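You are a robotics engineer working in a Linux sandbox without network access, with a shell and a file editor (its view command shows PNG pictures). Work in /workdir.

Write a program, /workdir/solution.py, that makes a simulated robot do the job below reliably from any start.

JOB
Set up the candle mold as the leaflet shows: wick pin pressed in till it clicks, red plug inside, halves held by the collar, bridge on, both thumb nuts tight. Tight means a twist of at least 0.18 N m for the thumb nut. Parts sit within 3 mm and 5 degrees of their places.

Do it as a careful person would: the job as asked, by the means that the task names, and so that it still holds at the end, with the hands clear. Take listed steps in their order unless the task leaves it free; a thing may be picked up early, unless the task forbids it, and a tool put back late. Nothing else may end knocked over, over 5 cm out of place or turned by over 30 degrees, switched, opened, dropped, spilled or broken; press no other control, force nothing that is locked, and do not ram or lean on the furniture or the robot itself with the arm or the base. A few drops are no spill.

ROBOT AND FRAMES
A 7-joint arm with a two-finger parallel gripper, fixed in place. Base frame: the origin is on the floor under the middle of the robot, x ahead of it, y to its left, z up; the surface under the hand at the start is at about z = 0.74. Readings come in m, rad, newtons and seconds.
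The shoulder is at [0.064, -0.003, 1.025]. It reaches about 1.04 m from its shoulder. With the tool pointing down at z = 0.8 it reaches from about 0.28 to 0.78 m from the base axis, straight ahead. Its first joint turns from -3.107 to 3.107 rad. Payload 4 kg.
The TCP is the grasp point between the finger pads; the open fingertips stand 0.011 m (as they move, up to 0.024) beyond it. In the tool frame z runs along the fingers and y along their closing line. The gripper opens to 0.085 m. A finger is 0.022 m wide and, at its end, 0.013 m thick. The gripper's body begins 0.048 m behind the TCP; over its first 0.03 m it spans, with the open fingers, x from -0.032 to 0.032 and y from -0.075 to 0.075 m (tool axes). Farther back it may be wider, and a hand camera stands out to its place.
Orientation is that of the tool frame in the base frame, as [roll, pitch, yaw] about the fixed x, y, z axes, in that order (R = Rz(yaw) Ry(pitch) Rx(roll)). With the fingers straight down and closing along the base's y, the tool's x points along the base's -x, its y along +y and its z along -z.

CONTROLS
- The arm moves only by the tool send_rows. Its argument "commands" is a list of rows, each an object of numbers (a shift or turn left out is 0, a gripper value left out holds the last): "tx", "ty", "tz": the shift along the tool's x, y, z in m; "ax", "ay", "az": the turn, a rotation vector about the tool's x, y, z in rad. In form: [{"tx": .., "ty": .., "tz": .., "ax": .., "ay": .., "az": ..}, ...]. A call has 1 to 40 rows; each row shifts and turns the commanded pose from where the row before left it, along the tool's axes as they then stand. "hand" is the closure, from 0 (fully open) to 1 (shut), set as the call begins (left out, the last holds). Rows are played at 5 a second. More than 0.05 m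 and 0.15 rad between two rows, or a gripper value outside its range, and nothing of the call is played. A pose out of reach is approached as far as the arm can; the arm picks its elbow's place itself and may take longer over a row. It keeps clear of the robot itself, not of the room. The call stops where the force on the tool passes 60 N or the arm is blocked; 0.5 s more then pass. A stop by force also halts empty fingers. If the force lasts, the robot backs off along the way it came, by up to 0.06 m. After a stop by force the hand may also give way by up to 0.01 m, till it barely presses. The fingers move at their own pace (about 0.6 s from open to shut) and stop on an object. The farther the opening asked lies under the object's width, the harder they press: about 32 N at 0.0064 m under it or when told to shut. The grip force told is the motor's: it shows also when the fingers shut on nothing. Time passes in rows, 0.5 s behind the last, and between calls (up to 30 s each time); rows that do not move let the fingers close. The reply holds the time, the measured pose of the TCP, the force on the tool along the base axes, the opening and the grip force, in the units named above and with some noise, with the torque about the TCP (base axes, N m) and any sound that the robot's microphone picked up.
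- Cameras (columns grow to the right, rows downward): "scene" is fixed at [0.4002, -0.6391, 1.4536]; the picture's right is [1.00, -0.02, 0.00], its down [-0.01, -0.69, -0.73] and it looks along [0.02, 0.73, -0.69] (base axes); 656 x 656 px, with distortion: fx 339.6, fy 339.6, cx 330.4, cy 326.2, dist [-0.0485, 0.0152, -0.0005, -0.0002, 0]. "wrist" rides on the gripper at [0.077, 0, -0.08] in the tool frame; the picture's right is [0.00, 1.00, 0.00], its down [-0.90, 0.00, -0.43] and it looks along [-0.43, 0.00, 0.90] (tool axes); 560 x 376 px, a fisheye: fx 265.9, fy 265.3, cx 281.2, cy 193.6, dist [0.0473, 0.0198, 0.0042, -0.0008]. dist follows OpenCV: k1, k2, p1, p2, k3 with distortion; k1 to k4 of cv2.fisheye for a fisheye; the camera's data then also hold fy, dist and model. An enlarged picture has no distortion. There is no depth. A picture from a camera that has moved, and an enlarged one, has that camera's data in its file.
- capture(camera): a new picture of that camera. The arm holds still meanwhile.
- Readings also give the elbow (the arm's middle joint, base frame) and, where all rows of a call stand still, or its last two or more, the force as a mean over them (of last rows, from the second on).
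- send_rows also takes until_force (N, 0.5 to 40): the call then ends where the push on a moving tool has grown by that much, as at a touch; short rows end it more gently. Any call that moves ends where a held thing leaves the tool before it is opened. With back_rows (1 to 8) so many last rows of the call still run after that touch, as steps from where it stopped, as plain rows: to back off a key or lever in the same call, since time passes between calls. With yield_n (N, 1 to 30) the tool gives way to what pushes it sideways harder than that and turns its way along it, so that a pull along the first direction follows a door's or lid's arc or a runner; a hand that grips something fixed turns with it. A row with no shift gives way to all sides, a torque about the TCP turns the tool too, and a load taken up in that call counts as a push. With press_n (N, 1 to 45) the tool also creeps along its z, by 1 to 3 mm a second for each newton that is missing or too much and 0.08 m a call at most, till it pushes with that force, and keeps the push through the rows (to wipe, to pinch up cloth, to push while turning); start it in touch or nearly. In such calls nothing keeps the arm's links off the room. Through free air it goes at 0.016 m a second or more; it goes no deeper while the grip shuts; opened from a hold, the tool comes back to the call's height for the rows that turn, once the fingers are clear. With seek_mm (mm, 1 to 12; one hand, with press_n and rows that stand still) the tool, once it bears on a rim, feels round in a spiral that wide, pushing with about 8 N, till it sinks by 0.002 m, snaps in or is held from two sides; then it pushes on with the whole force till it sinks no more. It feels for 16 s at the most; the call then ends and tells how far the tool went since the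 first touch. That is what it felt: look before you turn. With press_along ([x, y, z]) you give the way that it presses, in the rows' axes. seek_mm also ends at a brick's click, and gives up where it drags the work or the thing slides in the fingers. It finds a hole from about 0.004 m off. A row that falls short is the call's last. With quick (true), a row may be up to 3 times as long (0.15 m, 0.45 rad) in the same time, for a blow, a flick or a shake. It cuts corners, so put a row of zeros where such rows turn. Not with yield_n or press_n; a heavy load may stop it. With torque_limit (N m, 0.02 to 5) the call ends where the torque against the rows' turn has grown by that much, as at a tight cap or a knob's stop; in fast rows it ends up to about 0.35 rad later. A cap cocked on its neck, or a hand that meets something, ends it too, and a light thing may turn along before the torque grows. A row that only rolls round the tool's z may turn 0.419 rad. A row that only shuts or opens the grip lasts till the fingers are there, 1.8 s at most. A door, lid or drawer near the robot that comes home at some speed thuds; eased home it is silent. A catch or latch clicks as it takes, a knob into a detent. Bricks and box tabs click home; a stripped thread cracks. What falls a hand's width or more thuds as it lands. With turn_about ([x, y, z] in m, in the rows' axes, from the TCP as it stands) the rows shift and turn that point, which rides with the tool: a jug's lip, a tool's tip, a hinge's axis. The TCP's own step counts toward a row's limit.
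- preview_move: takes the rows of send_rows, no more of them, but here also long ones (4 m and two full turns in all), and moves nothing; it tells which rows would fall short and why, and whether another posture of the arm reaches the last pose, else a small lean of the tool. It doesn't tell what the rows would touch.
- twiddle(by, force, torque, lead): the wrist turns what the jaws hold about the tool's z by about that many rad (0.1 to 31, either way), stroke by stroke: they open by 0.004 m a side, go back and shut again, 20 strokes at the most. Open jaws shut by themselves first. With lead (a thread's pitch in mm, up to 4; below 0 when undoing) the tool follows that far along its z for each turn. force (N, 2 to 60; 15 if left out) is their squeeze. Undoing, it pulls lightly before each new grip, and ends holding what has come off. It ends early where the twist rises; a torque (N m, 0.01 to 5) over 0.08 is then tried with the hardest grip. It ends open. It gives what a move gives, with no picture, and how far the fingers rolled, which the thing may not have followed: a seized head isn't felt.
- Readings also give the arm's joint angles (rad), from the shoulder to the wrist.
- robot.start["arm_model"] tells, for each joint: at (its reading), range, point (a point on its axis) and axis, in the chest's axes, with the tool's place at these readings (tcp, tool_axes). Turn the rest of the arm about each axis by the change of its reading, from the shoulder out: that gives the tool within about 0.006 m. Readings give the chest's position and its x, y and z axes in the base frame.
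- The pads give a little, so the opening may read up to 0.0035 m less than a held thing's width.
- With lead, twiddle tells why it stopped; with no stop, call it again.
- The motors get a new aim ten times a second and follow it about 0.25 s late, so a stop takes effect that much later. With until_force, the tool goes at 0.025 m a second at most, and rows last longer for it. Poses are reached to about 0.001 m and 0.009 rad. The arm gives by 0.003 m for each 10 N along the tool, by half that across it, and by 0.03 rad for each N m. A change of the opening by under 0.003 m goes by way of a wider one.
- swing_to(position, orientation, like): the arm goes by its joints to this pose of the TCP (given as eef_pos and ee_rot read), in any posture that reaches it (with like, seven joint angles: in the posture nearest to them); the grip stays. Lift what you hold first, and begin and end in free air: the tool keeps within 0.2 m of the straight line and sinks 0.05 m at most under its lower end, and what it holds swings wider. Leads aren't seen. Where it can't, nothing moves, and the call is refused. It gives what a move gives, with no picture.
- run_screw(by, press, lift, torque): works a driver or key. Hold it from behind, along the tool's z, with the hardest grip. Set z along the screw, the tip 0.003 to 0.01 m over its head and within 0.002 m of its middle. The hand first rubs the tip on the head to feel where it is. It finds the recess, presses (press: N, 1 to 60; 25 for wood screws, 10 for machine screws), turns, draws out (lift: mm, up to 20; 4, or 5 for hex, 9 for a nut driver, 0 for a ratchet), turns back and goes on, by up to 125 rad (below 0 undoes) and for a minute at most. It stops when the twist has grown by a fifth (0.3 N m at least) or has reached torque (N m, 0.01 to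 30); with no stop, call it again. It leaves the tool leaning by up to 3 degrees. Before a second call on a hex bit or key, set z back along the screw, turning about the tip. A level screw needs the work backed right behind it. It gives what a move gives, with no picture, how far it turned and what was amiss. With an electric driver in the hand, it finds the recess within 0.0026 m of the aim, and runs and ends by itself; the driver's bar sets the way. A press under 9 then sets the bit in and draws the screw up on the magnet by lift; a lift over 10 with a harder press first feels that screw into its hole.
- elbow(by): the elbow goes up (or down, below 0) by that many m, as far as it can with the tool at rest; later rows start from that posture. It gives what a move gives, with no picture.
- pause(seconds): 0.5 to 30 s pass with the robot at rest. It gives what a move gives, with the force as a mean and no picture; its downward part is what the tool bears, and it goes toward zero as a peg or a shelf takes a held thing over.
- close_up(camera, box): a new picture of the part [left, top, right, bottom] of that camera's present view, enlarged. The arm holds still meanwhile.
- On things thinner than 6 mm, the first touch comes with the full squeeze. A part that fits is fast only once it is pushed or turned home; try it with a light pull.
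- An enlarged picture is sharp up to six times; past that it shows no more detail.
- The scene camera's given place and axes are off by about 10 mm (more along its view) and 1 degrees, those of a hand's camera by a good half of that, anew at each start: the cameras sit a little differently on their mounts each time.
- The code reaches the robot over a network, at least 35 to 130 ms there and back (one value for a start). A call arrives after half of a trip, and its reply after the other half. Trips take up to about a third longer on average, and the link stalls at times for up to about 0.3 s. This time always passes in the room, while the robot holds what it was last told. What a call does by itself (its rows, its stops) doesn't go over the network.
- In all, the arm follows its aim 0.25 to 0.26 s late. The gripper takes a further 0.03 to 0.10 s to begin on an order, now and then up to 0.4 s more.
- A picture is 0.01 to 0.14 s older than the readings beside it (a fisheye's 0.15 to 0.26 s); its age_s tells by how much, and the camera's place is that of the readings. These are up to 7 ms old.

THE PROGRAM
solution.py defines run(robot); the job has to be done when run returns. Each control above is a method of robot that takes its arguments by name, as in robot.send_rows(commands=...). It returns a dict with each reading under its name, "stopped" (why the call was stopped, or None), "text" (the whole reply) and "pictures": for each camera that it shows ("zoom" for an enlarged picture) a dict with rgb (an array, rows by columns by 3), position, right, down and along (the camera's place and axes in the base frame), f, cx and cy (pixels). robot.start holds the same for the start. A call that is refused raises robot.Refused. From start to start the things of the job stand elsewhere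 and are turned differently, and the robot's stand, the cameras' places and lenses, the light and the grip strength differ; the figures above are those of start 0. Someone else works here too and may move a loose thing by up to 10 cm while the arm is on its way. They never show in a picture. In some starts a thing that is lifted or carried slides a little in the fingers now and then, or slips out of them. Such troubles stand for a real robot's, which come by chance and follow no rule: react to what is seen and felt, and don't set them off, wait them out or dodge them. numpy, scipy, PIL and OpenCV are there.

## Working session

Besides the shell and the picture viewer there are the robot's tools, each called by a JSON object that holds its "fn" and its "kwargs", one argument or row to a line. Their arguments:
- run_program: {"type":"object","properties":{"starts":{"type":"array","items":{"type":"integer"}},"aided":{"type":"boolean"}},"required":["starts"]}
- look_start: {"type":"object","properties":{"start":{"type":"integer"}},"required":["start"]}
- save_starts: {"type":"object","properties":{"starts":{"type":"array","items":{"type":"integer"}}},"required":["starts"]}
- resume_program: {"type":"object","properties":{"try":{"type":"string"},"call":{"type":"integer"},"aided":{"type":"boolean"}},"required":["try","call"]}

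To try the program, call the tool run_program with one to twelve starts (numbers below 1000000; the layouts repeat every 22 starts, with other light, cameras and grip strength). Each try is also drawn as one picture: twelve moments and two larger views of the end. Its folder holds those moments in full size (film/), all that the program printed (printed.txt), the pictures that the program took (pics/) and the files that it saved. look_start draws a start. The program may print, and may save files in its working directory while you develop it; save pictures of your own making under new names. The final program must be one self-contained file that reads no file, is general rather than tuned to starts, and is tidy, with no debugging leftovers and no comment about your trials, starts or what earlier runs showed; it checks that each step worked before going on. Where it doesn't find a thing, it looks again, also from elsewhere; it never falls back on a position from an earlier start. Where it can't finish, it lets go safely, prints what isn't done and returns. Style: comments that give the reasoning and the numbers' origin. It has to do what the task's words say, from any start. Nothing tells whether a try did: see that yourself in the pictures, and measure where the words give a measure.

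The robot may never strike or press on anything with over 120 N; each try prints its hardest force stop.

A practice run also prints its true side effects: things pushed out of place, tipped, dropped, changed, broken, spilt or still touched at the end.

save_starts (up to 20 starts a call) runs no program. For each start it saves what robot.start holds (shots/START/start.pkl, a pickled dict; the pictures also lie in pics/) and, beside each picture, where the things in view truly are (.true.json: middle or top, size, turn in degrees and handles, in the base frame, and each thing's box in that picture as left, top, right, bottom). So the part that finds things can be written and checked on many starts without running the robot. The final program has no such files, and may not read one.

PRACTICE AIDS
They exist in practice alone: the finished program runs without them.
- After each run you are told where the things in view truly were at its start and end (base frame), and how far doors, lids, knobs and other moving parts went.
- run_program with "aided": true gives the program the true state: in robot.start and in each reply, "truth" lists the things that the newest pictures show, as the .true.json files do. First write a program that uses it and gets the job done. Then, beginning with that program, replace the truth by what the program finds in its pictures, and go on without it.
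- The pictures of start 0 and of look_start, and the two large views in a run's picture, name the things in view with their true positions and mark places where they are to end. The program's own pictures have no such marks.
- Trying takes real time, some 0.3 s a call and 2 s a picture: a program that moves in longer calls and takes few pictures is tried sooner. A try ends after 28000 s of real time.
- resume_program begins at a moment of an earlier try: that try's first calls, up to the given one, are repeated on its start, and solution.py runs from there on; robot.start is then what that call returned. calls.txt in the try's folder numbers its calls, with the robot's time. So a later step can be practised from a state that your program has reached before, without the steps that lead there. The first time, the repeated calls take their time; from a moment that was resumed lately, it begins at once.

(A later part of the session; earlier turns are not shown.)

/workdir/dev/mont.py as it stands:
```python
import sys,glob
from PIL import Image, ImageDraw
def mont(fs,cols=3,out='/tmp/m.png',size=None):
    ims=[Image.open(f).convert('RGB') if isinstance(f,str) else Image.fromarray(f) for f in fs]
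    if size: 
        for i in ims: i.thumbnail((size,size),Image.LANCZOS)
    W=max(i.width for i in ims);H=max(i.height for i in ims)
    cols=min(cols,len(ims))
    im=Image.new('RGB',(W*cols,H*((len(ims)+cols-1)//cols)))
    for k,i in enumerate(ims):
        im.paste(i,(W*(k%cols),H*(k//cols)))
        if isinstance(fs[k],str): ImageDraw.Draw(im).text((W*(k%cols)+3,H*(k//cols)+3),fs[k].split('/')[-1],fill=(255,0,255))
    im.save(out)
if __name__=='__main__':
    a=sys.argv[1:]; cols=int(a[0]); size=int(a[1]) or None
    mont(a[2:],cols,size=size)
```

```bash
cd /workdir/dev && cat p2_fit.py && cat p3_parts.py
```

```text
# ---------------------------------------------------------------- outlines and their fit
# An outline is an array with a row for each point: place, direction (the inside lies to its
# left, seen from above) and the RGB weights that are higher inside than outside.

BLUE, RED, YELLOW, WHITE = (-1, 0, 1), (1, -1, 0), (0, 1.3, -1.3), (-0.4, 0, 1)
BRASS, DARK, ANY = (0.3, 0, -1), (-0.7, -0.3, 0), (0, 0, 0)


def arc(radius, z, colour, at=(0, 0), span=np.pi, count=40):
    """A level arc that reaches `span` to either side of +x; a radius below 0 makes it a hole."""
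    a = span * ((np.arange(count) + 0.5) * 2 / count - 1)
    out = np.c_[np.cos(a), np.sin(a), 0 * a]
    return np.c_[np.r_[at, z] + abs(radius) * out, np.sign(radius) * np.cross(Z, out),
                 np.tile(colour, (count, 1))]


def line(a, b, colour, count):
    t = (np.arange(count)[:, None] + 0.5) / count
    along = np.subtract(b, a)
    return np.c_[a + t * along, np.tile([*along / norm(along), *colour], (count, 1))]


def box(x0, x1, y0, y1, z, colour, spacing):
    corners = np.array([(x0, y0, z), (x1, y0, z), (x1, y1, z), (x0, y1, z), (x0, y0, z)])
    return np.vstack([line(a, b, colour, int(norm(b - a) / spacing) + 2)
                      for a, b in zip(corners, corners[1:])])


def far(edges, eye, side=1):
    """The top edges whose wall faces away from the eye: they stand against the background."""
    wall = np.cross(edges[:, 3:6], Z)
    return edges[side * ((eye - edges[:, :3]) * wall).sum(1) < 0]


def prism(top, bottom, eye):
    """The silhouette of upright walls: their top on the far side, their bottom on the near."""
    low = top.copy()
    low[:, 2] = bottom
    return np.vstack([far(top, eye), far(low, eye, -1)])


def match(view, seen, edges, reach):
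    """For an outline at pose `seen` in the camera's frame: the strongest edge across each point.

    Gives the points that have one, its pixel, its normal scaled to metres per pixel, and how
    many points lie in the picture at all.
    """
    points = apply(seen, edges[:, :3])
    pixel = view.project(points)
    inside = ((pixel > 2) & (pixel < np.array(view.rgb.shape[1::-1]) - 3)).all(1)
    if not inside.any():
        return np.zeros((0, 3)), np.zeros((0, 2)), np.zeros((0, 2)), 0
    edges, points, pixel = edges[inside], points[inside], pixel[inside]
    along = view.project(apply(seen, edges[:, :3] + 1e-4 * edges[:, 3:6])) - pixel
    normal = np.c_[-along[:, 1], along[:, 0]] / norm(along, axis=1, keepdims=True)
    scale = points[:, 2:] / view.focal[0]
    limit = max(2.5, reach / np.median(scale))
    steps = np.arange(-limit - 1.5, limit + 1.6, 0.5)
    probe = (pixel[:, None] + steps[:, None] * normal[:, None]).astype(np.float32)
    profile = cv2.remap(view.rgb, probe, None, cv2.INTER_CUBIC, borderMode=cv2.BORDER_REPLICATE)
    change = profile[:, :-4] - profile[:, 4:]
    weights = edges[:, None, 6:]
    strength = np.where(weights.any(2), (change * weights).sum(2), norm(change, axis=2) / 2)
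    best, each = strength[:, 1:-1].argmax(1) + 1, np.arange(len(edges))
    before, peak, after = (strength[each, best + k] for k in (-1, 0, 1))
    offset = steps[best + 2] + 0.25 * (before - after) / np.minimum(before - 2 * peak + after, -1e-6)
    good = (peak > 5) & (peak >= before) & (peak >= after)    # the grain is 2 to 3 grey levels
    found = pixel + offset[:, None] * normal
    return edges[good, :3], found[good], (normal * scale)[good], len(edges)


def fit(views, outline, model, spread, reaches):
    """Fits parameters, of the given prior spread about 0, so that an outline meets the pictures.

    model(parameters, view) is the outline's pose in that camera's frame. Each round looks for
    edges within the next of the `reaches`. Gives the parameters and the share of the outline
    that ends within 0.3 mm of an edge.
    """
    free, values = np.flatnonzero(spread), np.zeros(len(spread))
    for reach in reaches:
        poses = [model(values, view) for view in views]
        matches = [match(view, seen, outline(inv(seen)[:3, 3]), reach)
                   for view, seen in zip(views, poses)]

        def gaps(guess):
            values[free] = guess * np.take(spread, free)
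            return np.concatenate([
                ((view.project(apply(model(values, view), points)) - found) * normal).sum(1)
                for view, (points, found, normal, _) in zip(views, matches)])

        def cost(guess):
            # Cauchy's loss lets stray edges go; neighbours err alike, so 4 points count as one.
            gap = gaps(guess) / (reach / 5)
            return np.r_[guess, np.sign(gap) * np.sqrt(np.log1p(gap**2)) * reach / 5 / 0.0002]

        best = least_squares(cost, values[free] / np.take(spread, free), max_nfev=12).x
        share = (abs(gaps(best)) < 0.0003).sum() / max(sum(m[3] for m in matches), 1)
    return values, share


# ---------------------------------------------------------------- the parts
# Sizes are measured on enlarged pictures and by the fingers. A part's frame lies in the middle
# of its underside, the foot's on top of its plate with the posts along y.
#   marks: the edges to search for       outline(eye): those to measure by      tops: to keep off
#   turns: the yaws to search in         alike: the turns that leave it the same
#   size: of a picture that holds it     grips: see Grip

PLATE, POST, SHOULDERS, STUDS = 0.0155, 0.052, 0.080, 0.1025
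PIN_DEPTH = 0.011
ROUND = np.radians(np.arange(0, 360, 10))

# The fingers close along y turned by `yaw`, about the point `at`, their lowest corner at its
# height. They come in `opening` apart and read `width` when shut.
Grip = namedtuple("Grip", "at width opening yaw tilt bonus", defaults=(0.0, 0.0, 0.0))


class Foot:
    name, height, size = "foot", STUDS, 0.22
    turns = np.radians(np.arange(-90, 90, 4))
    marks = box(-0.05, 0.05, -0.075, 0.075, 0, BLUE, 0.004)
    studs = np.vstack([arc(radius, z, ANY, (0, y), count=14) for y in (-POST, POST)
                       for radius, z in ((0.002, STUDS), (0.0056, SHOULDERS))])
    tops = np.vstack([marks, studs])

    def plate(eye):
        return far(Foot.marks, eye)

    def outline(eye):
        return np.vstack([Foot.plate(eye), Foot.studs])


class Pin:
    name, height, size, turns, alike = "wick pin", 0.115, 0.15, [0], ROUND
    marks = tops = np.vstack([arc(0.0025, z, BRASS, count=12) for z in np.linspace(0.03, 0.105, 5)])
    # Tilted, the hand reaches farther and its camera sees the pin from the side.
    grips = [Grip((0, 0, 0.078), 0.005, 0.03, tilt=tilt) for tilt in (-0.5, -0.65)]

    def sides(eye, low, high):
        side = np.cross(Z, eye) / norm(eye[:2]) * 0.0025
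        return np.vstack([line(side + low * Z, side + high * Z, BRASS, 30),
                          line(high * Z - side, low * Z - side, BRASS, 30)])

    def outline(eye):
        return Pin.sides(eye, 0.018, 0.107)

    def held(eye):
        return np.vstack([Pin.sides(eye, 0.002, 0.07), far(arc(0.0025, 0.0005, BRASS), eye, -1)])

    def upper_end(eye):
        return Pin.sides(eye, 0.07, 0.107)


class Plug:
    name, height, size, turns, alike = "red plug", 0.018, 0.07, [0], ROUND
    marks = tops = arc(0.0184, 0.0154, RED, count=60)
    grips = [Grip((0, 0, 0.007), 0.037, 0.055)]

    def outline(eye):
        return np.vstack([prism(Plug.marks, 0.001, eye), far(arc(-0.0031, 0.0165, ANY, count=16), eye)])


class Half:
    """Its x points from the middle of the round to the apex of the wall."""
    name, height, size, turns, alike = "mold half", 0.080, 0.12, ROUND, [0]
    marks = np.vstack([arc(radius, 0.080, WHITE, span=1.53) for radius in (0.0228, -0.0192)])
    tops = np.vstack([marks, box(0.0005, 0.0035, 0.0235, 0.0306, 0.0473, WHITE, 0.002),
                      box(0.0005, 0.0035, -0.0306, -0.0235, 0.0473, WHITE, 0.002),
                      line((0.0004, 0.0226, 0.080), (0.0004, 0.0194, 0.080), WHITE, 5),
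                      line((0.0004, -0.0194, 0.080), (0.0004, -0.0226, 0.080), WHITE, 5)])
    # Above the flanges, and half a finger behind the split, so the fingers pass the other half.
    grips = [Grip((0.0115, 0, 0.056), 0.0457, 0.062, yaw, 0.0, yaw / 1000) for yaw in (0, np.pi)]
    # Pinches of the wall, for a half that stands so that the hand can't lean over it otherwise.
    pinches = [Grip((0.017 * np.cos(a), 0.017 * np.sin(a), 0.060), 0.009, 0.028, a + side)
               for a in (-0.6, -0.3, 0, 0.3, 0.6) for side in (-np.pi / 2, np.pi / 2)]

    def outline(eye):
        return Half.tops

    def held(eye):
        """Under the hand the rim mirrors the dark gripper, and may be darker than what's behind."""
        return np.c_[Half.tops[:, :6], Half.tops[:, 6:] * (Half.tops[:, 2:3] < 0.05)]


class Collar:
    name, height, size, turns, alike = "collar", 0.018, 0.09, [0], ROUND
    marks = tops = np.vstack([arc(0.029, 0.0175, YELLOW, count=60), arc(-0.0235, 0.0165, YELLOW)])
    grips = [Grip((0, 0, 0.005), 0.058, 0.074)]

    def outline(eye):
        return prism(Collar.marks, 0.001, eye)


class Bridge:
    name, height, size, turns, alike = "bridge", 0.012, 0.18, Foot.turns, [0, np.pi]
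    marks = tops = box(-0.066, 0.066, -0.01, 0.01, 0.0115, DARK, 0.004)
    holes = np.vstack([arc(-0.0035, 0.012, ANY, (x, 0), count=12) for x in (-POST, 0, POST)])
    grips = [Grip((0, 0, 0.003), 0.020, 0.036)]

    def outline(eye):
        return np.vstack([prism(Bridge.marks, 0.0005, eye), Bridge.holes])


class Nut:
    name, height, size, turns, alike = "thumb nut", 0.016, 0.06, [0], ROUND
    # The top mirrors the lamps, at times to white; the dark hole tells it from the beads.
    marks = tops = np.vstack([arc(0.0135, 0.013, YELLOW), arc(0.003, 0.014, DARK, count=12)])
    grips = [Grip((0, 0, 0.0055), 0.0278, 0.044)]

    def outline(eye):
        return np.vstack([arc(0.01295, 0.016, ANY), arc(-0.00437, 0.016, ANY, count=20)])


def gripping(part, grip):
    """The tool's pose for a grip on the part at this pose: the pads' middle 8 mm from their tips."""
    height = 0.008 * np.cos(grip.tilt) + 0.011 * abs(np.sin(grip.tilt))
    return (part @ pose(grip.at + height * Z) @ hand(grip.yaw, grip.tilt)
            @ pose((0.008 - fingertip(grip.width)) * Z))


def clearance(tool, width, tops):
    """The room that the hand has, coming straight down to a pose between things with these tops."""
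    tops = tops[norm(tops - tool[:3, 3], axis=1) < 0.2]
    points = apply(inv(tool), (tops - np.arange(0, 0.12, 0.01)[:, None, None] * Z).reshape(-1, 3))
    points[:, 1] = abs(points[:, 1])
    side, tip = width / 2, fingertip(width)
    blocks = [((-0.011, side, tip - 0.037), (0.011, side + 0.016, tip)),    # finger
              ((-0.02, -1, -0.06), (0.02, side + 0.034, tip - 0.037)),       # its links
              ((-0.038, -1, -0.2), (0.038, 0.075, -0.045)),                  # body
              ((-0.06, -1, -0.2), (0.095, 0.03, -0.065))]                    # plug and camera
    return min(np.maximum(low - points, points - high).max(1).min(initial=1) for low, high in blocks)
```

```bash
cd /workdir/dev && cat p4_eyes.py
```

```text
# ---------------------------------------------------------------- looking

CELL = 0.0015       # of the maps: about a pixel of a wide picture from 0.33 m
FOUND = 0.45        # a part scores 0.55 to 0.9; beads, drawings and other parts mostly below 0.4


def plane(middle, half):
    """A grid of points (x, y) that reaches `half` to either side of the middle."""
    return np.dstack(np.meshgrid(*[np.arange(m - h, m + h, CELL) for m, h in zip(middle, half)]))


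class Eyes:
    """The hand's camera, and what its pictures tell."""

    def __init__(self, arm):
        self.arm, self.mount = arm, MOUNT
        self.lens = self.wide()

    def wide(self):
        return View(self.arm.robot.capture(camera="wrist")["pictures"]["wrist"], self.arm.tool)

    def zoom(self, point, size):
        """An enlarged picture of about that size round a point; six times is the sharpest."""
        seen = apply(inv(self.arm.tool @ self.mount), point)
        frame = np.array(self.lens.rgb.shape[1::-1])
        half = np.clip(self.lens.focal[0] * size / norm(seen) / 2, frame[0] / 12, frame[1] / 2 - 1)
        middle = np.clip(self.lens.project(seen), half, frame - half)
        reply = self.arm.robot.close_up(
            camera="wrist", box=[int(edge) for edge in (*(middle - half), *(middle + half))])
        return View(reply["pictures"]["zoom"], self.arm.tool)

    def measure(self, views, outline, guess, spread, reach, pivot=0.0):
        """The pose near a guess at which an outline fits, and the share of it that does.

        The spread is that of the shifts and turns along the guess's axes, about a point `pivot`
        up its z. Edges are first looked for within `reach`.
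        """
        def moved(x):
            return guess @ pose(pivot * Z + x[:3], x[3:]) @ pose(-pivot * Z)

        x, share = fit(views, outline, lambda x, view: inv(view.tool @ self.mount) @ moved(x),
                       spread, np.geomspace(reach, 0.0007, 4))
        return moved(x), share

    def calibrate(self, views, foot):
        """Finds how the camera sits on the hand from views of the foot from all round."""
        spread = [0.02, 0.02, 0.003, 0.1] + [0.008] * 3 + [0.012] * 3
        for outline, reaches in ((Foot.plate, (0.025, 0.012, 0.005, 0.002)),
                                 (Foot.outline, (0.002, 0.0012, 0.0008, 0.0006))):
            x, share = fit(views, outline, lambda x, view: inv(
                view.tool @ self.mount @ pose(x[4:7], x[7:])) @ foot @ pose(x[:3], x[3] * Z),
                spread, reaches)
            foot, self.mount = foot @ pose(x[:3], x[3] * Z), self.mount @ pose(x[4:7], x[7:])
        return foot, share

    def chart(self, views, grid, z, colour):
        """From 0 to 1, how well wide pictures agree that the plane at z has this colour.

        Colours count as ratios to the table's, which takes out the light and the camera's cast.
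        What lies above or below the plane falls elsewhere in each picture and fades.
        """
        total, count = np.zeros((2, *grid.shape[:2]), np.float32)
        points = np.dstack([grid, np.full(grid.shape[:2], z)])
        for view in views:
            tone = np.log(view.rgb + 10)
            tone -= np.median(tone[:240, 140:420], axis=(0, 1))
            tone = tone @ np.float32(colour) if any(colour) else 1.5 * norm(np.diff(tone), axis=2)
            pixel = view.project(apply(inv(view.tool @ self.mount), points)).astype(np.float32)
            u, v = pixel[..., 0], pixel[..., 1]
            # The open fingers fill the picture from row 235 down, but for the gap between them.
            clear = (abs(u - 280) < 276) & (v > 3) & (v < np.where(abs(u - 280) < 60, 315, 235))
            total += clear * cv2.remap(np.clip(tone / 0.4, 0, 1), pixel, None, cv2.INTER_LINEAR)
            count += clear
        return (total / (count + 0.1))**2

    def search(self, views, kind, grid, z, count):
        """Up to `count` poses at height z where a kind's marks have their colour inside alone."""
        marks = kind.marks
        layers, layer_of = np.unique(marks[:, [2, 6, 7, 8]], axis=0, return_inverse=True)
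        pad = int(norm(marks[:, :2], axis=1).max() / CELL) + 6
        maps = [np.pad(self.chart(views, grid, z + layer[0], layer[1:]), pad) for layer in layers]
        at, inward = marks[:, 0] + 1j * marks[:, 1], 1j * (marks[:, 3] + 1j * marks[:, 4])
        # Each of the four sides has to show in each colour, so their scores are multiplied.
        quarter = np.rint(np.angle(inward) * 2 / np.pi) % 4
        group_of = np.unique(np.c_[quarter, marks[:, 6:]], axis=0, return_inverse=True)[1]
        rows, columns = grid.shape[:2]
        scores = []
        for yaw in kind.turns:
            sums = np.zeros((group_of.max() + 1, rows, columns), np.float32)
            for depth, tally in ((0.0018, np.add), (-0.005, np.subtract)):
                probes = (at + depth * inward) * np.exp(1j * yaw) / CELL
                for probe, group, layer in zip(probes, group_of, layer_of):
                    r, c = round(probe.imag) + pad, round(probe.real) + pad
                    tally(sums[group], maps[layer][r:r + rows, c:c + columns], out=sums[group])
            sums /= np.bincount(group_of)[:, None, None]
            scores.append(np.exp(np.log(np.maximum(sums, 0.02)).mean(0)))
        best, turn, found = np.max(scores, 0), np.argmax(scores, 0), []
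        while len(found) < count and best.max() > FOUND:
            cell = np.unravel_index(best.argmax(), best.shape)
            note("search", kind.name, best.max(), grid[cell])  # dev
            found.append(pose((*grid[cell], z), kind.turns[turn[cell]] * Z))
            best[norm(grid - grid[cell], axis=2) < 0.025] = 0
        return found

    def clutter(self, views, grid, table):
        """The tops of whatever isn't coloured like the table and is wider than a spot of paint."""
        solid = (self.chart(views, grid, table + 0.015, ANY) > 0.25).astype(np.uint8)
        solid = cv2.morphologyEx(solid, cv2.MORPH_OPEN, np.ones((9, 9), np.uint8))
        cells = grid[::4, ::4][solid[::4, ::4] > 0]
        return np.c_[cells, np.full(len(cells), table + 0.03)]
```

```bash
cd /workdir/dev && cat p5_job.py
```

```text
# ---------------------------------------------------------------- handling

class Setback(Exception):
    """Something didn't work; the step is tried again after a new look round."""


class Thing:
    def __init__(self, kind, at):
        self.kind, self.pose = kind, at

    def tops(self):
        return apply(self.pose, self.kind.tops[:, :3])


def ring(radius, count):
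    return list(arc(radius, 0, ANY, count=count)[:, :3])


class Bench:
    """What stands where, and the moves that all steps share."""

    HEADROOM = 0.135        # over the table: the pin's tip, the tallest thing, is at 0.121

    def __init__(self, robot):
        self.robot, self.arm = robot, Arm(robot)
        self.eyes = Eyes(self.arm)
        self.table, self.foot = 0.74, None
        self.left = {Pin: 1, Plug: 1, Half: 2, Collar: 1, Bridge: 1, Nut: 2}
        self.loose, self.clutter = [], np.zeros((0, 3))
        self.held = self.hold = self.grip = None        # a thing, its pose in the hand, the grip

    # ---- moving

    def go(self, *way, **options):
        """Like the arm's go, but a part that is lost on the way is a setback."""
        stopped = self.arm.go(*way, **options)
        if self.held and self.arm.width < self.grip.width * 0.6:
            name, self.held = self.held.kind.name, None
            raise Setback(f"the {name} slipped out of the fingers")
        return stopped

    def move(self, *way, **options):
        if stopped := self.go(*way, **options):
            raise Setback(stopped)

    def aloft(self, tool):
        """A pose raised till the fingers and their load pass over everything."""
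        lowest = (tool @ self.hold)[2, 3] if self.held else tool[2, 3] - 0.028
        return pose(max(0, self.table + self.HEADROOM - lowest) * Z) @ tool

    def rise(self, by=None):
        """Straight up, as far as the reach allows that; if not told how far, then aloft."""
        tool = self.arm.tool
        by = (self.aloft(tool) - tool)[2, 3] if by is None else by
        if by > 0.001:
            self.move(*[drawn_in(pose(z * Z) @ tool) for z in np.linspace(0, by, int(by / 0.025) + 2)[1:]])

    def travel(self, goal, **options):
        """Up, and across to above the goal."""
        self.rise()
        way = self.arm.sweep(self.arm.tool, self.aloft(goal))
        self.move(*way, still=2, **options)
        if norm((self.arm.tool - way[-1])[:3]) > 0.1:
            raise Setback("the arm didn't get there")

    def sink(self, goal):
        """Down to a pose where nothing should be in the way; the lightest touch is a setback."""
        by = (self.arm.tool - goal)[2, 3]
        self.move(*[drawn_in(pose(z * Z) @ goal) for z in np.linspace(by, 0, int(abs(by) / 0.02) + 2)[1:]],
                  step=0.005, until_force=4)

    def settle(self, goal, point=0 * Z):
        """A small move that ends with a point of the hand within 0.5 mm: the joints stick a little."""
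        self.move(goal, still=1)
        for _ in range(3):
            miss = apply(goal, point) - apply(self.arm.tool, point)
            if norm(miss[:2]) < 0.00055:
                break
            self.move(pose(0.8 * miss) @ self.arm.tool, still=1)

    def lower(self, by, force=4):
        """Down at 10 mm a second, till it pushes with that force."""
        return self.go(pose(-by * Z) @ self.arm.tool, step=0.002, until_force=force)

    # ---- finding

    def overhead(self, az, radius, height):
        """The hand's pose that has the camera there, looking almost straight down."""
        tool = hand(az, 0.35)
        camera = np.array([SHOULDER[0] + radius * np.cos(az), radius * np.sin(az), self.table + height])
        return placed(tool, camera - (tool @ MOUNT)[:3, 3])

    def unfold(self):
        """Gets the elbow up and the shoulder facing forward, as posture() takes them to be."""
        home = self.overhead(0.25, 0.5, 0.42)
        self.travel(home, hand=0.0)
        joints = self.arm.reply["joint angles"]
        if abs(wrap(joints[0] - 0.25)) > 0.5 or abs(wrap(joints[2])) > 0.5:
            self.arm.read(self.robot.swing_to(
                position=home[:3, 3].tolist(), like=[0.25, 0.1, 0, 1.5, 0, 1.2, 0],
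                orientation=Rotation.from_matrix(home[:3, :3]).as_euler("xyz").tolist()))

    def find_foot(self):
        """Searches ahead, then to either side."""
        for az, radius in ((0.25, 0.5), (0.25, 0.62), (-0.4, 0.55), (0.9, 0.55)):
            self.travel(self.overhead(az, radius, 0.42))
            for foot in self.eyes.search([self.eyes.wide()], Foot, plane((0.6, 0.1), (0.35, 0.65)),
                                         self.table + PLATE, 1):
                return foot
        raise Setback("the foot isn't to be seen")

    def calibrate(self):
        foot, views = self.find_foot(), []
        middle = foot[:3, 3] + 0.025 * Z
        for yaw, tilt in ((-2.2, -0.35), (-1.2, 0), (0, 0.4), (1.2, 0), (2.2, -0.35)):
            self.travel(looking_at(middle, 0.23, azimuth(middle) + yaw, tilt))
            views.append(self.eyes.zoom(middle, Foot.size))
        foot, share = self.eyes.calibrate(views, foot)
        note("calib", share, foot[:3, 3], self.eyes.mount)  # dev
        if share < 0.6:
            raise Setback("the views of the foot don't agree")
        self.foot, self.table = foot, foot[2, 3] - PLATE

    def check_foot(self):
        """The foot stands loose, so it is measured anew before each part goes on."""
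        for reach in (0.004, 0.015):
            view = self.eyes.zoom(self.foot[:3, 3], Foot.size)
            foot, share = self.eyes.measure([view], Foot.plate, self.foot,
                                            [reach, reach, 0, 0, 0, reach * 10], reach)
            note("foot", share, (foot - self.foot)[:3, 3] * 1e3, view, foot, Foot.plate)  # dev
            if share > 0.25:
                self.foot = foot
                return
            back, found = self.arm.tool, self.find_foot()
            self.foot = found @ pose(turn=np.pi * Z * (found[:3, 0] @ self.foot[:3, 0] < 0))
            self.travel(placed(back, np.array([*found[:2, 3], back[2, 3]])))
        raise Setback("the foot can't be measured")

    def survey(self, attempt):
        """Six wide pictures, from other places at each attempt, give the parts that are left."""
        views, az = [], azimuth(self.foot[:3, 3])
        fan = 0.33 + 0.12 * (attempt % 3)
        for radius, turns in ((0.71, (fan, 0, -fan)), (0.48 - 0.03 * (attempt % 3), (-fan, 0, fan))):
            for turn in turns:
                self.travel(self.overhead(az + turn, radius, 0.33), hand=0.0)
                views.append(self.eyes.wide())
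        grid = plane((0.64, self.foot[1, 3]), (0.33, 0.52))
        self.clutter, self.loose = self.eyes.clutter(views, grid, self.table), []
        for kind, count in self.left.items():
            # The pin stands in a block, 6 mm off the table.
            found = self.eyes.search(views, kind, grid, self.table + 0.006 * (kind is Pin), count + 2)
            found = [at for at in found if (abs((inv(self.foot) @ at)[:2, 3]) > (0.05, 0.075)).any()]
            self.loose += [Thing(kind, at) for at in found[:count]]
        for thing in self.loose + [Thing(Foot, self.foot)]:
            # Known things have their own tops; 16 mm is a nut's radius and a little blur.
            self.clutter = self.clutter[cdist(self.clutter[:, :2], thing.tops()[:, :2]).min(1) > 0.016]
        self.clutter = self.clutter[norm(self.clutter - self.foot[:3, 3], axis=1) > 0.07]
        for thing in self.loose:
            if thing.kind is Pin:
                block = thing.pose[:3, 3] + np.array(ring(0.024, 16)) + 0.012 * Z
                self.clutter = np.vstack([self.clutter, block])

    def tops(self, but=None):
        return np.vstack([self.clutter, Thing(Foot, self.foot).tops(),
                          *[thing.tops() for thing in self.loose if thing is not but]])

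    def two_views(self, point, size):
        """Pictures from 6 cm to either side of here: a thin rod has no depth in one."""
        here, views = self.arm.tool, []
        for side in (-0.06, 0.06):
            self.move(drawn_in(here @ pose(side * Y)), still=2)
            views.append(self.eyes.zoom(point, size))
        return views

    def sight(self, thing, reach, views=None):
        """Measures a loose thing closely. It may have been moved since it was last seen."""
        kind = thing.kind
        lean = 0.04 if views else 0
        views = views or [self.eyes.zoom(apply(thing.pose, 0.7 * kind.height * Z), kind.size + 2 * reach)]
        along = 0.0003 if kind is Pin and not lean else reach
        found, share = self.eyes.measure(
            views, kind.outline, thing.pose, [along, reach, 0, lean, lean, 0.1 * (len(kind.turns) > 1)],
            reach, kind.height / 2)
        note("sight", kind.name, share, (found - thing.pose)[:3, 3] * 1e3, views[-1], found, kind.outline)  # dev
        if share < 0.35:
            raise Setback(f"the {kind.name} isn't where it was")
        thing.pose = found

    # ---- taking and leaving

    def merit(self, tool, width, tops):
        """Room for the hand counts most, up to 8 mm; then a short turn of the wrist."""
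        if not (reachable(tool) and reachable(pose(0.025 * Z) @ tool)):
            return -1
        turn = abs(posture(tool)[2] - self.arm.reply["joint angles"][6])
        return min(clearance(tool, width, tops), 0.008) - 0.0005 * turn

    def plan(self, things, grips):
        """The best way to take one of these things: merit, thing, its turn and the grip."""
        options = []
        for thing in things:
            tops = self.tops(but=thing)
            for turn, grip in product(thing.kind.alike, grips):
                tool = gripping(thing.pose @ pose(turn=turn * Z), grip)
                merit = self.merit(tool, grip.opening, tops) - 0.004 * abs(grip.tilt)
                options.append((merit + grip.bonus, thing, turn, grip))
        return max(options, key=lambda option: option[0])

    def pick(self, kind):
        """Takes a part in one of its own grips; one that is too far or hemmed in is fetched first."""
        things = [thing for thing in self.loose if thing.kind is kind]
        if not things:
            raise Setback(f"no {kind.name} is to be seen")
        plan = self.plan(things, kind.grips)
        if plan[0] < 0.0005 and kind is not Pin:
            fetch = self.plan(things, [grip._replace(tilt=tilt) for tilt in np.linspace(-0.6, 0.6, 9)
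                                       for grip in kind.grips + getattr(kind, "pinches", [])])
            if fetch[0] > plan[0] + 0.002:
                self.take(*fetch)
                self.set_down()
                plan = self.plan(things, kind.grips)
        self.take(*plan)

    def take(self, merit, thing, turn, grip):
        kind = thing.kind
        note("take", kind.name, merit, thing.pose[:3, 3], turn, grip)  # dev
        if merit < -0.5:
            raise Setback(f"the {kind.name} is out of reach")
        thing.pose = thing.pose @ pose(turn=turn * Z)

        def over(gap):
            return pose((kind.height - grip.at[2] + gap) * Z) @ gripping(thing.pose, grip)

        self.travel(over(0.05), hand=closure(grip.opening))
        self.sight(thing, 0.008, kind is Pin and self.two_views(apply(thing.pose, 0.06 * Z), Pin.size))
        self.travel(over(0.05))
        self.sink(over(0.012))
        self.move(still=1)
        self.sight(thing, 0.004)
        self.settle(over(0.012))
        self.sink(gripping(thing.pose, grip))
        self.settle(gripping(thing.pose, grip), 0.015 * Z)
        self.arm.grip(0)
        note("shut", kind.name, self.arm.width)  # dev
        if abs(self.arm.width - grip.width) > (0.003 if grip.at[1] == 0 and grip.width != 0.009 else 0.006):
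            self.arm.grip(grip.opening)
            raise Setback(f"the fingers missed the {kind.name}")
        self.held, self.hold, self.grip = thing, inv(self.arm.tool) @ thing.pose, grip
        if grip in kind.grips:
            # The fingers have pushed it to their middle and squared it, while it still stands.
            self.check_hold([0.001, 0.002, 0, 0.04 * (kind is Pin), 0, 0.03], 0.003)

    def check_hold(self, spread=(0.003, 0.0005, 0.002, 0.01, 0.04, 0.02), reach=0.005):
        """Measures how the part sits in the fingers: it may slide and tip between the pads."""
        kind, part = self.held.kind, self.arm.tool @ self.hold
        outline = getattr(kind, "held", kind.outline)
        view = self.eyes.zoom(apply(part, 0.5 * kind.height * Z), kind.size)
        spread = np.multiply(spread, [1, 1, 1, 1, 1, len(kind.turns) > 1])
        found, share = self.eyes.measure([view], outline, part, spread, reach, self.grip.at[2] + 0.008)
        note("hold", kind.name, share, (inv(part) @ found)[:3, 3] * 1e3, np.degrees(rotvec(inv(part) @ found)), view, found, outline)  # dev
        if share > 0.3:
            self.hold = inv(self.arm.tool) @ found

    def carrying(self, part):
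        return part @ inv(self.hold)

    def let_go(self, opening):
        self.held = None
        self.arm.grip(opening)
        self.rise()

    def set_down(self):
        """Stands the held part on a free spot near by, where the hand can come straight down."""
        thing, part = self.held, self.arm.tool @ self.hold
        upright = np.arctan2(part[1, 0], part[0, 0]) - azimuth(part[:3, 3])
        tops, options = self.tops(but=thing)[:, :2], []
        for x, y in product(np.arange(0.44, 0.7, 0.02), self.foot[1, 3] + np.arange(-0.34, 0.35, 0.02)):
            spot = pose((x, y, self.table), (upright + azimuth((x, y))) * Z)
            if norm(spot[:2, 3] - SHOULDER[:2]) < 0.67 and reachable(self.carrying(spot)):
                room = min(norm(tops - (x, y), axis=1).min(), 0.1)
                options.append((room - 0.1 * norm((spot - part)[:2, 3]), spot))
        spot = max(options, key=lambda option: option[0])[1]
        self.travel(self.carrying(spot))
        self.sink(self.carrying(pose(0.012 * Z) @ spot))
        self.lower(0.016, force=3)
        thing.pose = spot
        self.let_go(self.grip.opening)


# ---------------------------------------------------------------- the steps of the leaflet

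# Where a part meets a rim it is tried again beside the aim; most fits allow about 1 mm.
BESIDE = [0 * Z, 0 * Z, *ring(0.001, 6), *ring(0.002, 8)]


class Job(Bench):
    def present(self, seat, opening, lowest=0.0):
        """Carries the part to above its seat on the foot. Gives the seat, turned to suit the hand."""
        tops = self.tops(but=self.held)
        seat = max((seat @ pose(turn=turn * Z) for turn in self.held.kind.alike), key=lambda seat: self.merit(
            self.carrying(pose(lowest * Z) @ self.foot @ seat), opening, tops))
        self.travel(self.carrying(self.foot @ seat))
        self.check_foot()
        self.travel(self.carrying(self.foot @ seat))
        return seat

    def bring(self, seat, offset):
        """Holds the part so far off its seat, along the foot's axes."""
        goal = self.carrying(self.foot @ pose(offset) @ seat)
        if (self.arm.tool - goal)[2, 3] > 0.004:
            self.sink(goal)
        self.settle(goal, self.hold[:3, 3])

    def height(self, seat):
        return ((self.arm.tool @ self.hold) - self.foot @ seat)[2, 3]

    def feel_in(self, seat, start, end):
        """Lowers the part from `start` to `end` above its seat, trying beside wherever it catches."""
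        for shift in BESIDE:
            self.bring(seat, shift + start * Z)
            self.lower(self.height(seat) - end + 0.002)
            note("feel", self.held.kind.name, shift * 1e3, (inv(self.foot @ seat) @ self.arm.tool @ self.hold)[:3, 3] * 1e3, self.arm.reply["ft_force"])  # dev
            if self.height(seat) < end + 0.0015:
                return
            start = self.height(seat) + 0.004
            self.rise(0.004)
            self.check_hold()
        raise Setback(f"the {self.held.kind.name} doesn't go on")

    def leave(self, seat, opening):
        """Lets go, and sees from above that the part has stayed at its seat."""
        thing = self.held
        self.loose.remove(thing)
        self.let_go(opening)
        self.confirm(thing.kind, seat)
        self.left[thing.kind] -= 1

    def confirm(self, kind, seat):
        if kind is Pin:
            return
        part = self.foot @ seat
        self.move(still=1)
        view = self.eyes.zoom(apply(part, kind.height * Z), kind.size)
        found, share = self.eyes.measure([view], kind.outline, part, [0.001, 0.001, 0.003, 0.02, 0.02, 0.03], 0.003)
        note("confirm", kind.name, share, (found - part)[:3, 3] * 1e3, np.degrees(rotvec(inv(part) @ found)), view, found, kind.outline)  # dev

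    def press_pin(self):
        if not self.held:
            self.pick(Pin)
        seat = self.present(pose(-PIN_DEPTH * Z), 0.016)
        self.bring(seat, (PIN_DEPTH + 0.012) * Z)
        self.check_hold((0.001, 0.0005, 0.001, 0.01, 0.04, 0))
        for shift in BESIDE:
            self.bring(seat, shift + (PIN_DEPTH + 0.003) * Z)
            self.lower(0.008, force=3)
            note("pin", shift * 1e3, (inv(self.foot) @ self.arm.tool @ self.hold)[:3, 3] * 1e3, self.arm.reply["ft_force"])  # dev
            if self.height(seat) < PIN_DEPTH - 0.002:
                break
            # Its end rests on the plate, and at a known height one picture tells where.
            self.hold = inv(self.arm.tool) @ pose((PIN_DEPTH - self.height(seat)) * Z) @ self.arm.tool @ self.hold
            self.check_hold((0.001, 0.0005, 0, 0.01, 0.04, 0))
            self.rise(0.003)
        else:
            raise Setback("the pin doesn't find its hole")
        # It clicks at about 10 N, 2 mm short of the bottom.
        self.lower(self.height(seat) + 0.005, force=18)
        note("pressed", self.height(seat) * 1e3, self.arm.reply["ft_force"], "heard" in self.arm.reply["text"])  # dev
        if "heard" not in self.arm.reply["text"]:
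            raise Setback("the pin didn't click")
        self.leave(seat, 0.016)

    def pin_tip(self):
        """Where the tip is, in the foot's frame: the pin has play in its hole."""
        base = self.foot @ pose(-0.005 * Z)
        self.travel(self.over_foot(0, 0) @ pose(0.02 * X), hand=0.0)
        views = self.two_views(apply(base, 0.085 * Z), 0.08)
        found, share = self.eyes.measure(views, Pin.upper_end, base, [0, 0, 0, 0.04, 0.04, 0], 0.006)
        tip = apply(inv(self.foot) @ found, (Pin.height - 0.006) * Z)
        note("tip", share, tip * 1e3, views[-1], found, Pin.upper_end)  # dev
        if share < 0.3:
            raise Setback("the pin doesn't stand in the foot")
        return tip * [1, 1, 0]

    def over_foot(self, y, z, closing=0.0):
        """The upright hand over the foot, closing in that direction, with the last joint mid-range."""
        return min((self.foot @ pose((0, y, z)) @ hand(closing + side) for side in (-np.pi / 2, np.pi / 2)),
                   key=lambda tool: abs(posture(tool)[2]))

    def right_pin(self):
        """Pinches the pin's tip to the middle if it leans by more than the next part's hole allows."""
        for _ in range(3):
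            tip = self.pin_tip()
            if norm(tip) < 0.0013:
                break
            pinch = self.over_foot(0, 0.094 + fingertip(0.005), np.arctan2(tip[1], tip[0]))
            self.travel(pinch, hand=closure(0.02))
            self.sink(pinch)
            self.settle(pinch, 0.02 * Z)
            self.arm.grip(0)
            self.let_go(0.016)
        return tip

    def slip_plug(self):
        tip = self.right_pin()
        self.pick(Plug)
        seat = self.present(pose(), 0.045, 0.03)
        self.check_hold()
        # Over the tip first, then down the middle till the palm nears the tip; from there it slides.
        self.feel_in(pose(tip) @ seat, 0.108, 0.088)
        self.feel_in(seat, 0.086, 0.031)
        self.leave(seat, 0.045)

    def stand_half(self, side):
        self.pick(Half)
        seat = self.present(pose(turn=side * np.pi / 2 * Z), 0.054)
        self.check_hold()
        # It comes down nearer to the post, clear of the other half, and closes in above the plug.
        self.bring(seat, side * 0.011 * Y + 0.105 * Z)
        self.bring(seat, side * 0.011 * Y + 0.027 * Z)
        self.feel_in(pose(side * 0.0004 * Y) @ seat, 0.027, 0)
        self.leave(seat, 0.054)

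    def slide_collar(self):
        self.pick(Collar)
        seat = self.present(pose(0.048 * Z), 0.068)
        self.check_hold()
        self.feel_in(seat, Half.height - 0.048 + 0.004, 0)
        self.leave(seat, 0.068)

    def lay_bridge(self):
        self.right_pin()
        self.pick(Bridge)
        seat = self.present(pose(SHOULDERS * Z, np.pi / 2 * Z), 0.032)
        self.check_hold()
        self.feel_in(seat, STUDS - SHOULDERS + 0.005, 0)
        self.leave(seat, 0.032)

    def twist(self, by, torque):
        """Turns a nut on its M6 thread of 1 mm pitch; tells whether the twist reached the torque."""
        reply = self.arm.read(self.robot.twiddle(by=by, torque=torque, lead=1.0))
        note("twist", (inv(self.foot) @ self.arm.tool)[:3, 3] * 1e3, reply["stopped"])  # dev
        return "torque" in (reply["stopped"] or "")

    def run_nut(self, side):
        self.pick(Nut)
        seat = self.present(pose((0, side * POST, SHOULDERS + Bridge.height)), 0.044, 0.006)
        self.check_hold()
        # It drops onto the stud as far as the start of its thread, six turns above the bridge.
        self.feel_in(seat, 0.014, 0.006)
        if not any(self.twist(31, 0.25) for _ in range(6)):
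            raise Setback("the nut doesn't come tight")
        self.leave(seat, 0.044)

    def tighten(self, side):
        grip = Nut.grips[0]
        tool = self.over_foot(side * POST, SHOULDERS + Bridge.height + grip.at[2] + fingertip(grip.width))
        self.travel(tool, hand=closure(grip.opening))
        self.sink(tool)
        self.settle(tool, 0.015 * Z)
        if not any(self.twist(2, 0.3) for _ in range(4)):
            raise Setback("the nut doesn't come tight")
        self.rise()

    def recover(self):
        self.rise()
        if self.held and self.held.kind is not Pin:
            self.set_down()


def run(robot):
    job = Job(robot)
    steps = [("find the foot", job.calibrate), ("press the pin in", job.press_pin),
             ("put the plug on", job.slip_plug),
             ("stand the first half", lambda: job.stand_half(1)),
             ("stand the second half", lambda: job.stand_half(-1)),
             ("slide the collar on", job.slide_collar), ("lay the bridge on", job.lay_bridge),
             ("run the first nut down", lambda: job.run_nut(1)),
             ("run the second nut down", lambda: job.run_nut(-1)),
             ("tighten the second nut", lambda: job.tighten(-1)),
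             ("tighten the first nut", lambda: job.tighten(1))]
    job.unfold()
    for number, (name, step) in enumerate(steps):
        for attempt in range(3):
            try:
                if (number == 1 or attempt and number) and not job.held:
                    job.survey(attempt)
                note("step", name)  # dev
                step()
                break
            except Setback as setback:
                print(f"{name}: {setback}")
                note("setback", name, str(setback))  # dev
                job.recover()
        else:
            print("Not done:", "; ".join(name for name, _ in steps[number:]))
            return
    print("The mold is set up.")
```

```bash
cd /workdir/dev && cat f2.py && cat drops.py && cat devlog.py
```

```text
from drops import *
import sys,time
from scipy.optimize import minimize
def note(*a): pass
for f in('p1_base','p2_fit','p3_parts','p4_eyes','p5_job_v1'): exec(open(f+'.py').read())
ns=globals()
def turned(profile, angles=np.linspace(0, 2*np.pi, 16, endpoint=False), at=0):
    return np.array([(r * np.cos(a), r * np.sin(a) + at, z) for r, z in profile for a in angles]) / 1000
def block(*spans): return np.array(list(product(*spans))) / 1000
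def wall(inner, outer, height, span, count):
    a = np.linspace(-span, span, 2*count + 1)
    return [turned(product((inner, outer), (0, height)), a[k:k + 3]) for k in range(0,2*count,2)]
Pin.pieces=[turned([(1.8,0),(2.5,1),(2.5,110),(0.8,115)])]
Plug.pieces=[turned([(18.5,0),(18.5,15.4),(16,18)])]
Collar.pieces=wall(23.8,29,18,np.pi,12)
Nut.pieces=[turned([(7.2,0),(7.2,6)]),turned([(13,6),(14,7),(14,15),(13,16)])]
Half.pieces=wall(19.5,22.8,80,np.pi/2,5)+[block((0.5,3.5),(s*22,s*30.6),(0,47.3)) for s in(-1,1)]
Bridge.pieces=[block((-66,66),(-10,10),(0,12))]
Foot.pieces=[turned(product([r],(0,h)),at=y) for y in(-52,52) for r,h in((6,80),(2.5,102.5))]
def ramp(x,a,b): return np.clip((x-a)/(b-a),0,1)
def likeness(view,kind,wood,blue):
    t=np.log(view.rgb+10)-wood
    r,g,b=np.moveaxis(t,2,0); grey=(r-b)/blue
    if kind is Plug: return ramp(r-g,0.1,0.6)
    if kind in(Pin,Collar,Nut): return np.maximum(ramp(2*g-r-b,0.05,0.45),0.6*ramp(view.rgb[...,1],225,245)*(2*g-r-b>0))
    L=np.minimum(ramp(grey,0.05,0.3),ramp(grey,0.95,0.7))
    return L*(ramp(g,-0.9,-0.5) if kind is Half else ramp(g,-0.2,-0.5))
def draw(canvas,pixels,kind,value):
    pixels=np.rint(np.clip(pixels,-2000,2000)*16).astype(np.int32); first=0
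    for piece in kind.pieces:
        cv2.fillConvexPoly(canvas,cv2.convexHull(pixels[first:first+len(piece)]),value,shift=4); first+=len(piece)
    return canvas
BASE=0.4
def masked(view,mount,L,known):
    L=L.astype(np.float32)
    for k,T in known: draw(L,view.project(apply(inv(view.tool@mount)@T,np.vstack(k.pieces))),k,BASE-0.05)
    return L
def locate(views,mount,Ls,kind,middle,floor,seed=0):
    corners=np.vstack(kind.pieces); centre=(corners.min(0)+corners.max(0))/2; corners=corners-centre
    lever=np.maximum(np.sqrt((corners**2).mean(0).sum()-(corners**2).mean(0)),0.005)
    cams=[inv(v.tool@mount) for v in views]
    def moved(x,T): return T@pose(x[:3],x[3:]/lever)
    def loss(x,T,maps,shrink):
        points=apply(moved(x,T),corners); tot=0
        for v,cam,m in zip(views,cams,maps):
            px=(v.project(apply(cam,points))+0.5)/shrink-0.5
            tot+=np.vdot(draw(np.zeros_like(m),px,kind,1),m)
        gap=points[:,2].min()-floor(points.mean(0)[None])[0]
        return -tot+max(-gap-0.001,0)*30+0.05*min(max((gap-0.001)/0.004,0),1)
    area=__import__('scipy.spatial').spatial.ConvexHull(corners).area/4
    rng=np.random.default_rng(seed); middle=middle+rng.normal(0,0.005,3)*seed
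    poses=[pose(middle,r) for r in Rotation.create_group('O').as_rotvec()]
    for shrink,step,keep,evals in((7,0.012,24,120),(5,0.005,8,150),(3,0.003,2,200),(2,0.001,1,200)):
        maps=[]
        for L,v,cam in zip(Ls,views,cams):
            scale=apply(cam,middle)[2]/v.focal[0]*shrink
            m=cv2.resize(L-BASE,None,fx=1/shrink,fy=1/shrink,interpolation=cv2.INTER_AREA)
            maps.append(cv2.GaussianBlur(m,(0,0),max(0.3,step/4/scale))*np.float32(scale**2/area/len(views)/(1-BASE)))
        res=[(minimize(loss,np.zeros(6),(T,maps,shrink),'Nelder-Mead',options=dict(maxfev=evals,initial_simplex=np.vstack([np.zeros(6),step*np.eye(6)]),xatol=step/20,fatol=1e-3)),T) for T in poses]
        res=sorted(res,key=lambda r:r[0].fun)
        poses=[moved(r.x,T) for r,T in res[:keep]]
        if shrink==5: poses=poses[:4]+[poses[0]@pose(turn=np.pi*a) for a in(X,Y,Z)]
        if shrink==7: poses=poses[:10]
    return poses[0]@pose(-centre),-res[0][0].fun
NM={'red plug':('mold plug',Plug),'collar':('mold collar',Collar),'bridge':('wick bridge',Bridge),'thumb nut':('thumb nut',Nut),'wick pin':('wick pin',Pin),'mold half':('mold half',Half)}
K={a:b for a,b in NM.values()}
def centre_of(kind): return kind.height/2*Z+0.0115*X*(kind is Half)
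def setup(c):
    L=c['L']; N=pickle.load(open(c['dir']+'/notes.pkl','rb')); mount=N[0][4]
    views=[view(L,i,ns) for i in c['idx']]
    truth=sum([L[i][2]['truth'] for i in c['idx']],[])
    ft=[t for i in range(c['n']) for t in L[i][2].get('truth',[]) if t['name']=='mold foot'][-1]
    foot=pose((*ft['centre'][:2],0.7555),np.radians(ft['yaw']+90)*Z)
    cv=[view(L,i,ns) for i in c['calib']]
    def tone(pts):
        return np.median(np.vstack([cv2.remap(np.log(v.rgb+10),v.project(apply(inv(v.tool@mount)@foot,pts))[None].astype(np.float32),None,cv2.INTER_LINEAR,borderMode=cv2.BORDER_REPLICATE)[0] for v in cv]),0)
    wood=tone(Foot.marks[:,:3]*1.4-PLATE*Z); bl=tone(Foot.marks[:,:3]*0.8)-wood
    txt=open(c['dir']+'/notes.txt').read(); middle=np.array(re.search(r'\[%d t=\d+\] views [a-z ]+ \[(.*)\]'%c['n'],txt)[1].split(),float)
    nm,kind=NM[c['name']]
    tr=min([t for t in truth if t['name']==nm],key=lambda t:norm(t['centre']-middle))
    known=[(Foot,foot)]
    for t in {str(np.round(t['centre'],2)):t for t in truth}.values():
        if t['name'] in K and norm(np.subtract(t['centre'],tr['centre']))>0.004 and t['tilt']<5:
            k=K[t['name']]; known.append((k,pose(t['centre'],np.radians(t['yaw'])*Z)@pose(-centre_of(k))))
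    return views,mount,kind,middle,tr,foot,wood,bl[0]-bl[2],known
def main(locate):
    C=cases(); ims=[]
    for k in (list(map(int,sys.argv[1:])) or [k for k in range(len(C)) if k not in(4,5,12,16,23,26,28,3)]):
        c=C[k]; views,mount,kind,middle,tr,foot,wood,blue,known=setup(c)
        Ls=[masked(v,mount,likeness(v,kind,wood,blue),known) for v in views]
        ifoot=inv(foot)
        floor=lambda at:0.74+PLATE*(abs(apply(ifoot,at)[:,:2])<(0.05,0.075)).all(1)
        for seed in range(2):
            t0=time.time(); T,s=locate(views,mount,Ls,kind,middle,floor,seed)
            print(k,kind.name,'score %.2f'%s,'err',((apply(T,centre_of(kind))-tr['centre'])*1e3).round(1),'tilt %.0f/%d'%(np.degrees(np.arccos(T[2,2])),tr['tilt']),T[:3,2].round(2),'%.1fs'%(time.time()-t0),flush=True)
        for j in(0,2):
            im=np.dstack([(Ls[j]*255).astype(np.uint8)]*3)//2+views[j].raw//2
            m=draw(np.zeros(im.shape[:2],np.uint8),views[j].project(apply(inv(views[j].tool@mount)@T,np.vstack(kind.pieces))),kind,1)
            im[cv2.dilate(m,np.ones((5,5),np.uint8))>m]=(0,255,0)
            ims.append(im)
    mont(ims,8,size=190)
if __name__=='__main__': main(locate)
import pickle,glob,cv2,re,numpy as np,json
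from scipy.spatial.transform import Rotation
from mont import mont
np.set_printoptions(precision=3,suppress=True,linewidth=220)
def cases(pattern='/workdir/runs/020_*'):
    out=[]
    for d in sorted(glob.glob(pattern)):
        L=pickle.load(open(d+'/log.pkl','rb')); txt=open(d+'/notes.txt').read()
        m=re.search(r'\[(\d+) t=\d+\] calib',txt); calib=[i for i in range(int(m[1])+1) if L[i][0]=='close_up'][-5:]
        for m in re.finditer(r'\[(\d+) t=\d+\] views ([a-z ]+) \[(.*)\]',txt):
            n=int(m[1]); idx=[i for i in range(n+1) if L[i][0]=='close_up'][-5:]
            out.append(dict(dir=d,L=L,n=n,name=m[2],idx=idx,calib=calib))
    return out
def raw(L,i): return cv2.imdecode(list(L[i][2]['pictures'].values())[0]['rgb'],1)
def view(L,i,ns):
    for j in range(i,-1,-1):
        r=L[j][2]
        if 'eef_pos' in r: T=ns['pose'](r['eef_pos'],Rotation.from_euler('xyz',r['ee_rot']).as_rotvec()); break
    p=dict(list(L[i][2]['pictures'].values())[0]); p['rgb']=cv2.imdecode(p['rgb'],1)
    v=ns['View'](p,T); v.raw=p['rgb']; return v
if __name__=='__main__':
    C=cases(); print(len(C), [(k,c['dir'][-2:],c['name']) for k,c in enumerate(C)])
    import sys
    ims=[]
    for c in C[int(sys.argv[1]):int(sys.argv[2])]:
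        ims+=[raw(c['L'],c['idx'][k]) for k in (0,2,4)]
    print(ims[0].shape)
    mont(ims,6,size=250)


# ---- dev only
import pickle as _pk, time as _tm, traceback as _tb
np.set_printoptions(precision=2, suppress=True, linewidth=200)
_P=None
class _Proxy:
    def __init__(s, robot):
        s._r=robot; s.start=robot.start; s.Refused=robot.Refused; s.log=[]; s.t=0; s.f=open('notes.txt','w'); s.truth=[]; s._add('start',{},robot.start)
    def _add(s,name,kw,r):
        r=dict(r); r['pictures']={k:{**v,'rgb':cv2.imencode('.png',v['rgb'])[1]} for k,v in (r.get('pictures') or {}).items()}
        s.t=r.get('t',s.t); s.log.append((name,kw,r))
        if r['pictures']: s.truth=r.get('truth') or []
    def __getattr__(s,name):
        f=getattr(s._r,name)
        def call(**kw):
            r=f(**kw); s._add(name,kw,r)
            L=[l[:170] for l in r['text'].split('\n') if 'out of reach' in l or 'heard' in l or 'rolled' in l]
            if r.get('stopped') and 'changed by as much' not in r['stopped']: L.append('STOP '+r['stopped'][:170])
            if L: s.f.write('    !! [%d t=%.0f] %s\n'%(len(s.log)-1,s.t,L)); s.f.flush()
            return r
        return call
_notes=[]
def note(*a):
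    a=list(a); extra=''; n=len(_P.log)-1
    if len(a)>3 and isinstance(a[-3],View):
        v,T,o=a[-3:]; a=a[:-3]; seen=inv(v.tool@_job.eyes.mount)@T
        im=np.clip(v.rgb,0,255).astype(np.uint8)[...,::-1].copy()
        for p in v.project(apply(seen,o(inv(seen)[:3,3])[:,:3])):
            if abs(p).max()<2000: cv2.circle(im,tuple(np.rint(p*16).astype(int)),20,(0,255,0),-1,cv2.LINE_AA,4)
        cv2.imwrite('n%03d_%s.jpg'%(n,a[0]),im)
        _notes.append((n,a,T,v.tool,_job.eyes.mount))
        nm={'red plug':'mold plug','collar':'mold collar','bridge':'wick bridge'}.get(a[1],a[1]) if isinstance(a[1],str) else {'foot':'mold foot','tip':'wick pin'}[a[0]]
        c={'mold plug':.009*Z,'mold half':.04*Z+.0115*X,'mold collar':.009*Z,'wick bridge':.006*Z,'thumb nut':.008*Z,'wick pin':(.0575-.006*(a[0]=='tip'))*Z,'mold foot':.0435*Z}[nm]
        e=[(apply(T,c)-t['centre'],t.get('tilt')) for t in _P.truth if t['name']==nm]
        if e: e=min(e,key=lambda q:norm(q[0])); extra=' | err %s tilt %.1f/%s'%((e[0]*1e3).round(1),np.degrees(np.arccos(min(T[2,2],1))),e[1])
    _P.f.write('[%d t=%.0f] '%(n,_P.t)+' '.join('%.3f'%x if isinstance(x,(float,np.floating)) else str(x).replace('\n','') for x in a)+extra+'\n'); _P.f.flush()
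_run=run; _init=Job.__init__
def _keep(s,robot):
    global _job; _job=s; _init(s,robot)
Job.__init__=_keep
def run(robot):
    global _P; _P=_Proxy(robot)
    try: _run(_P)
    except Exception: _P.f.write(_tb.format_exc()); raise
    finally: _P.f.close(); _pk.dump(_P.log,open('log.pkl','wb')); _pk.dump(_notes,open('notes.pkl','wb'))
```

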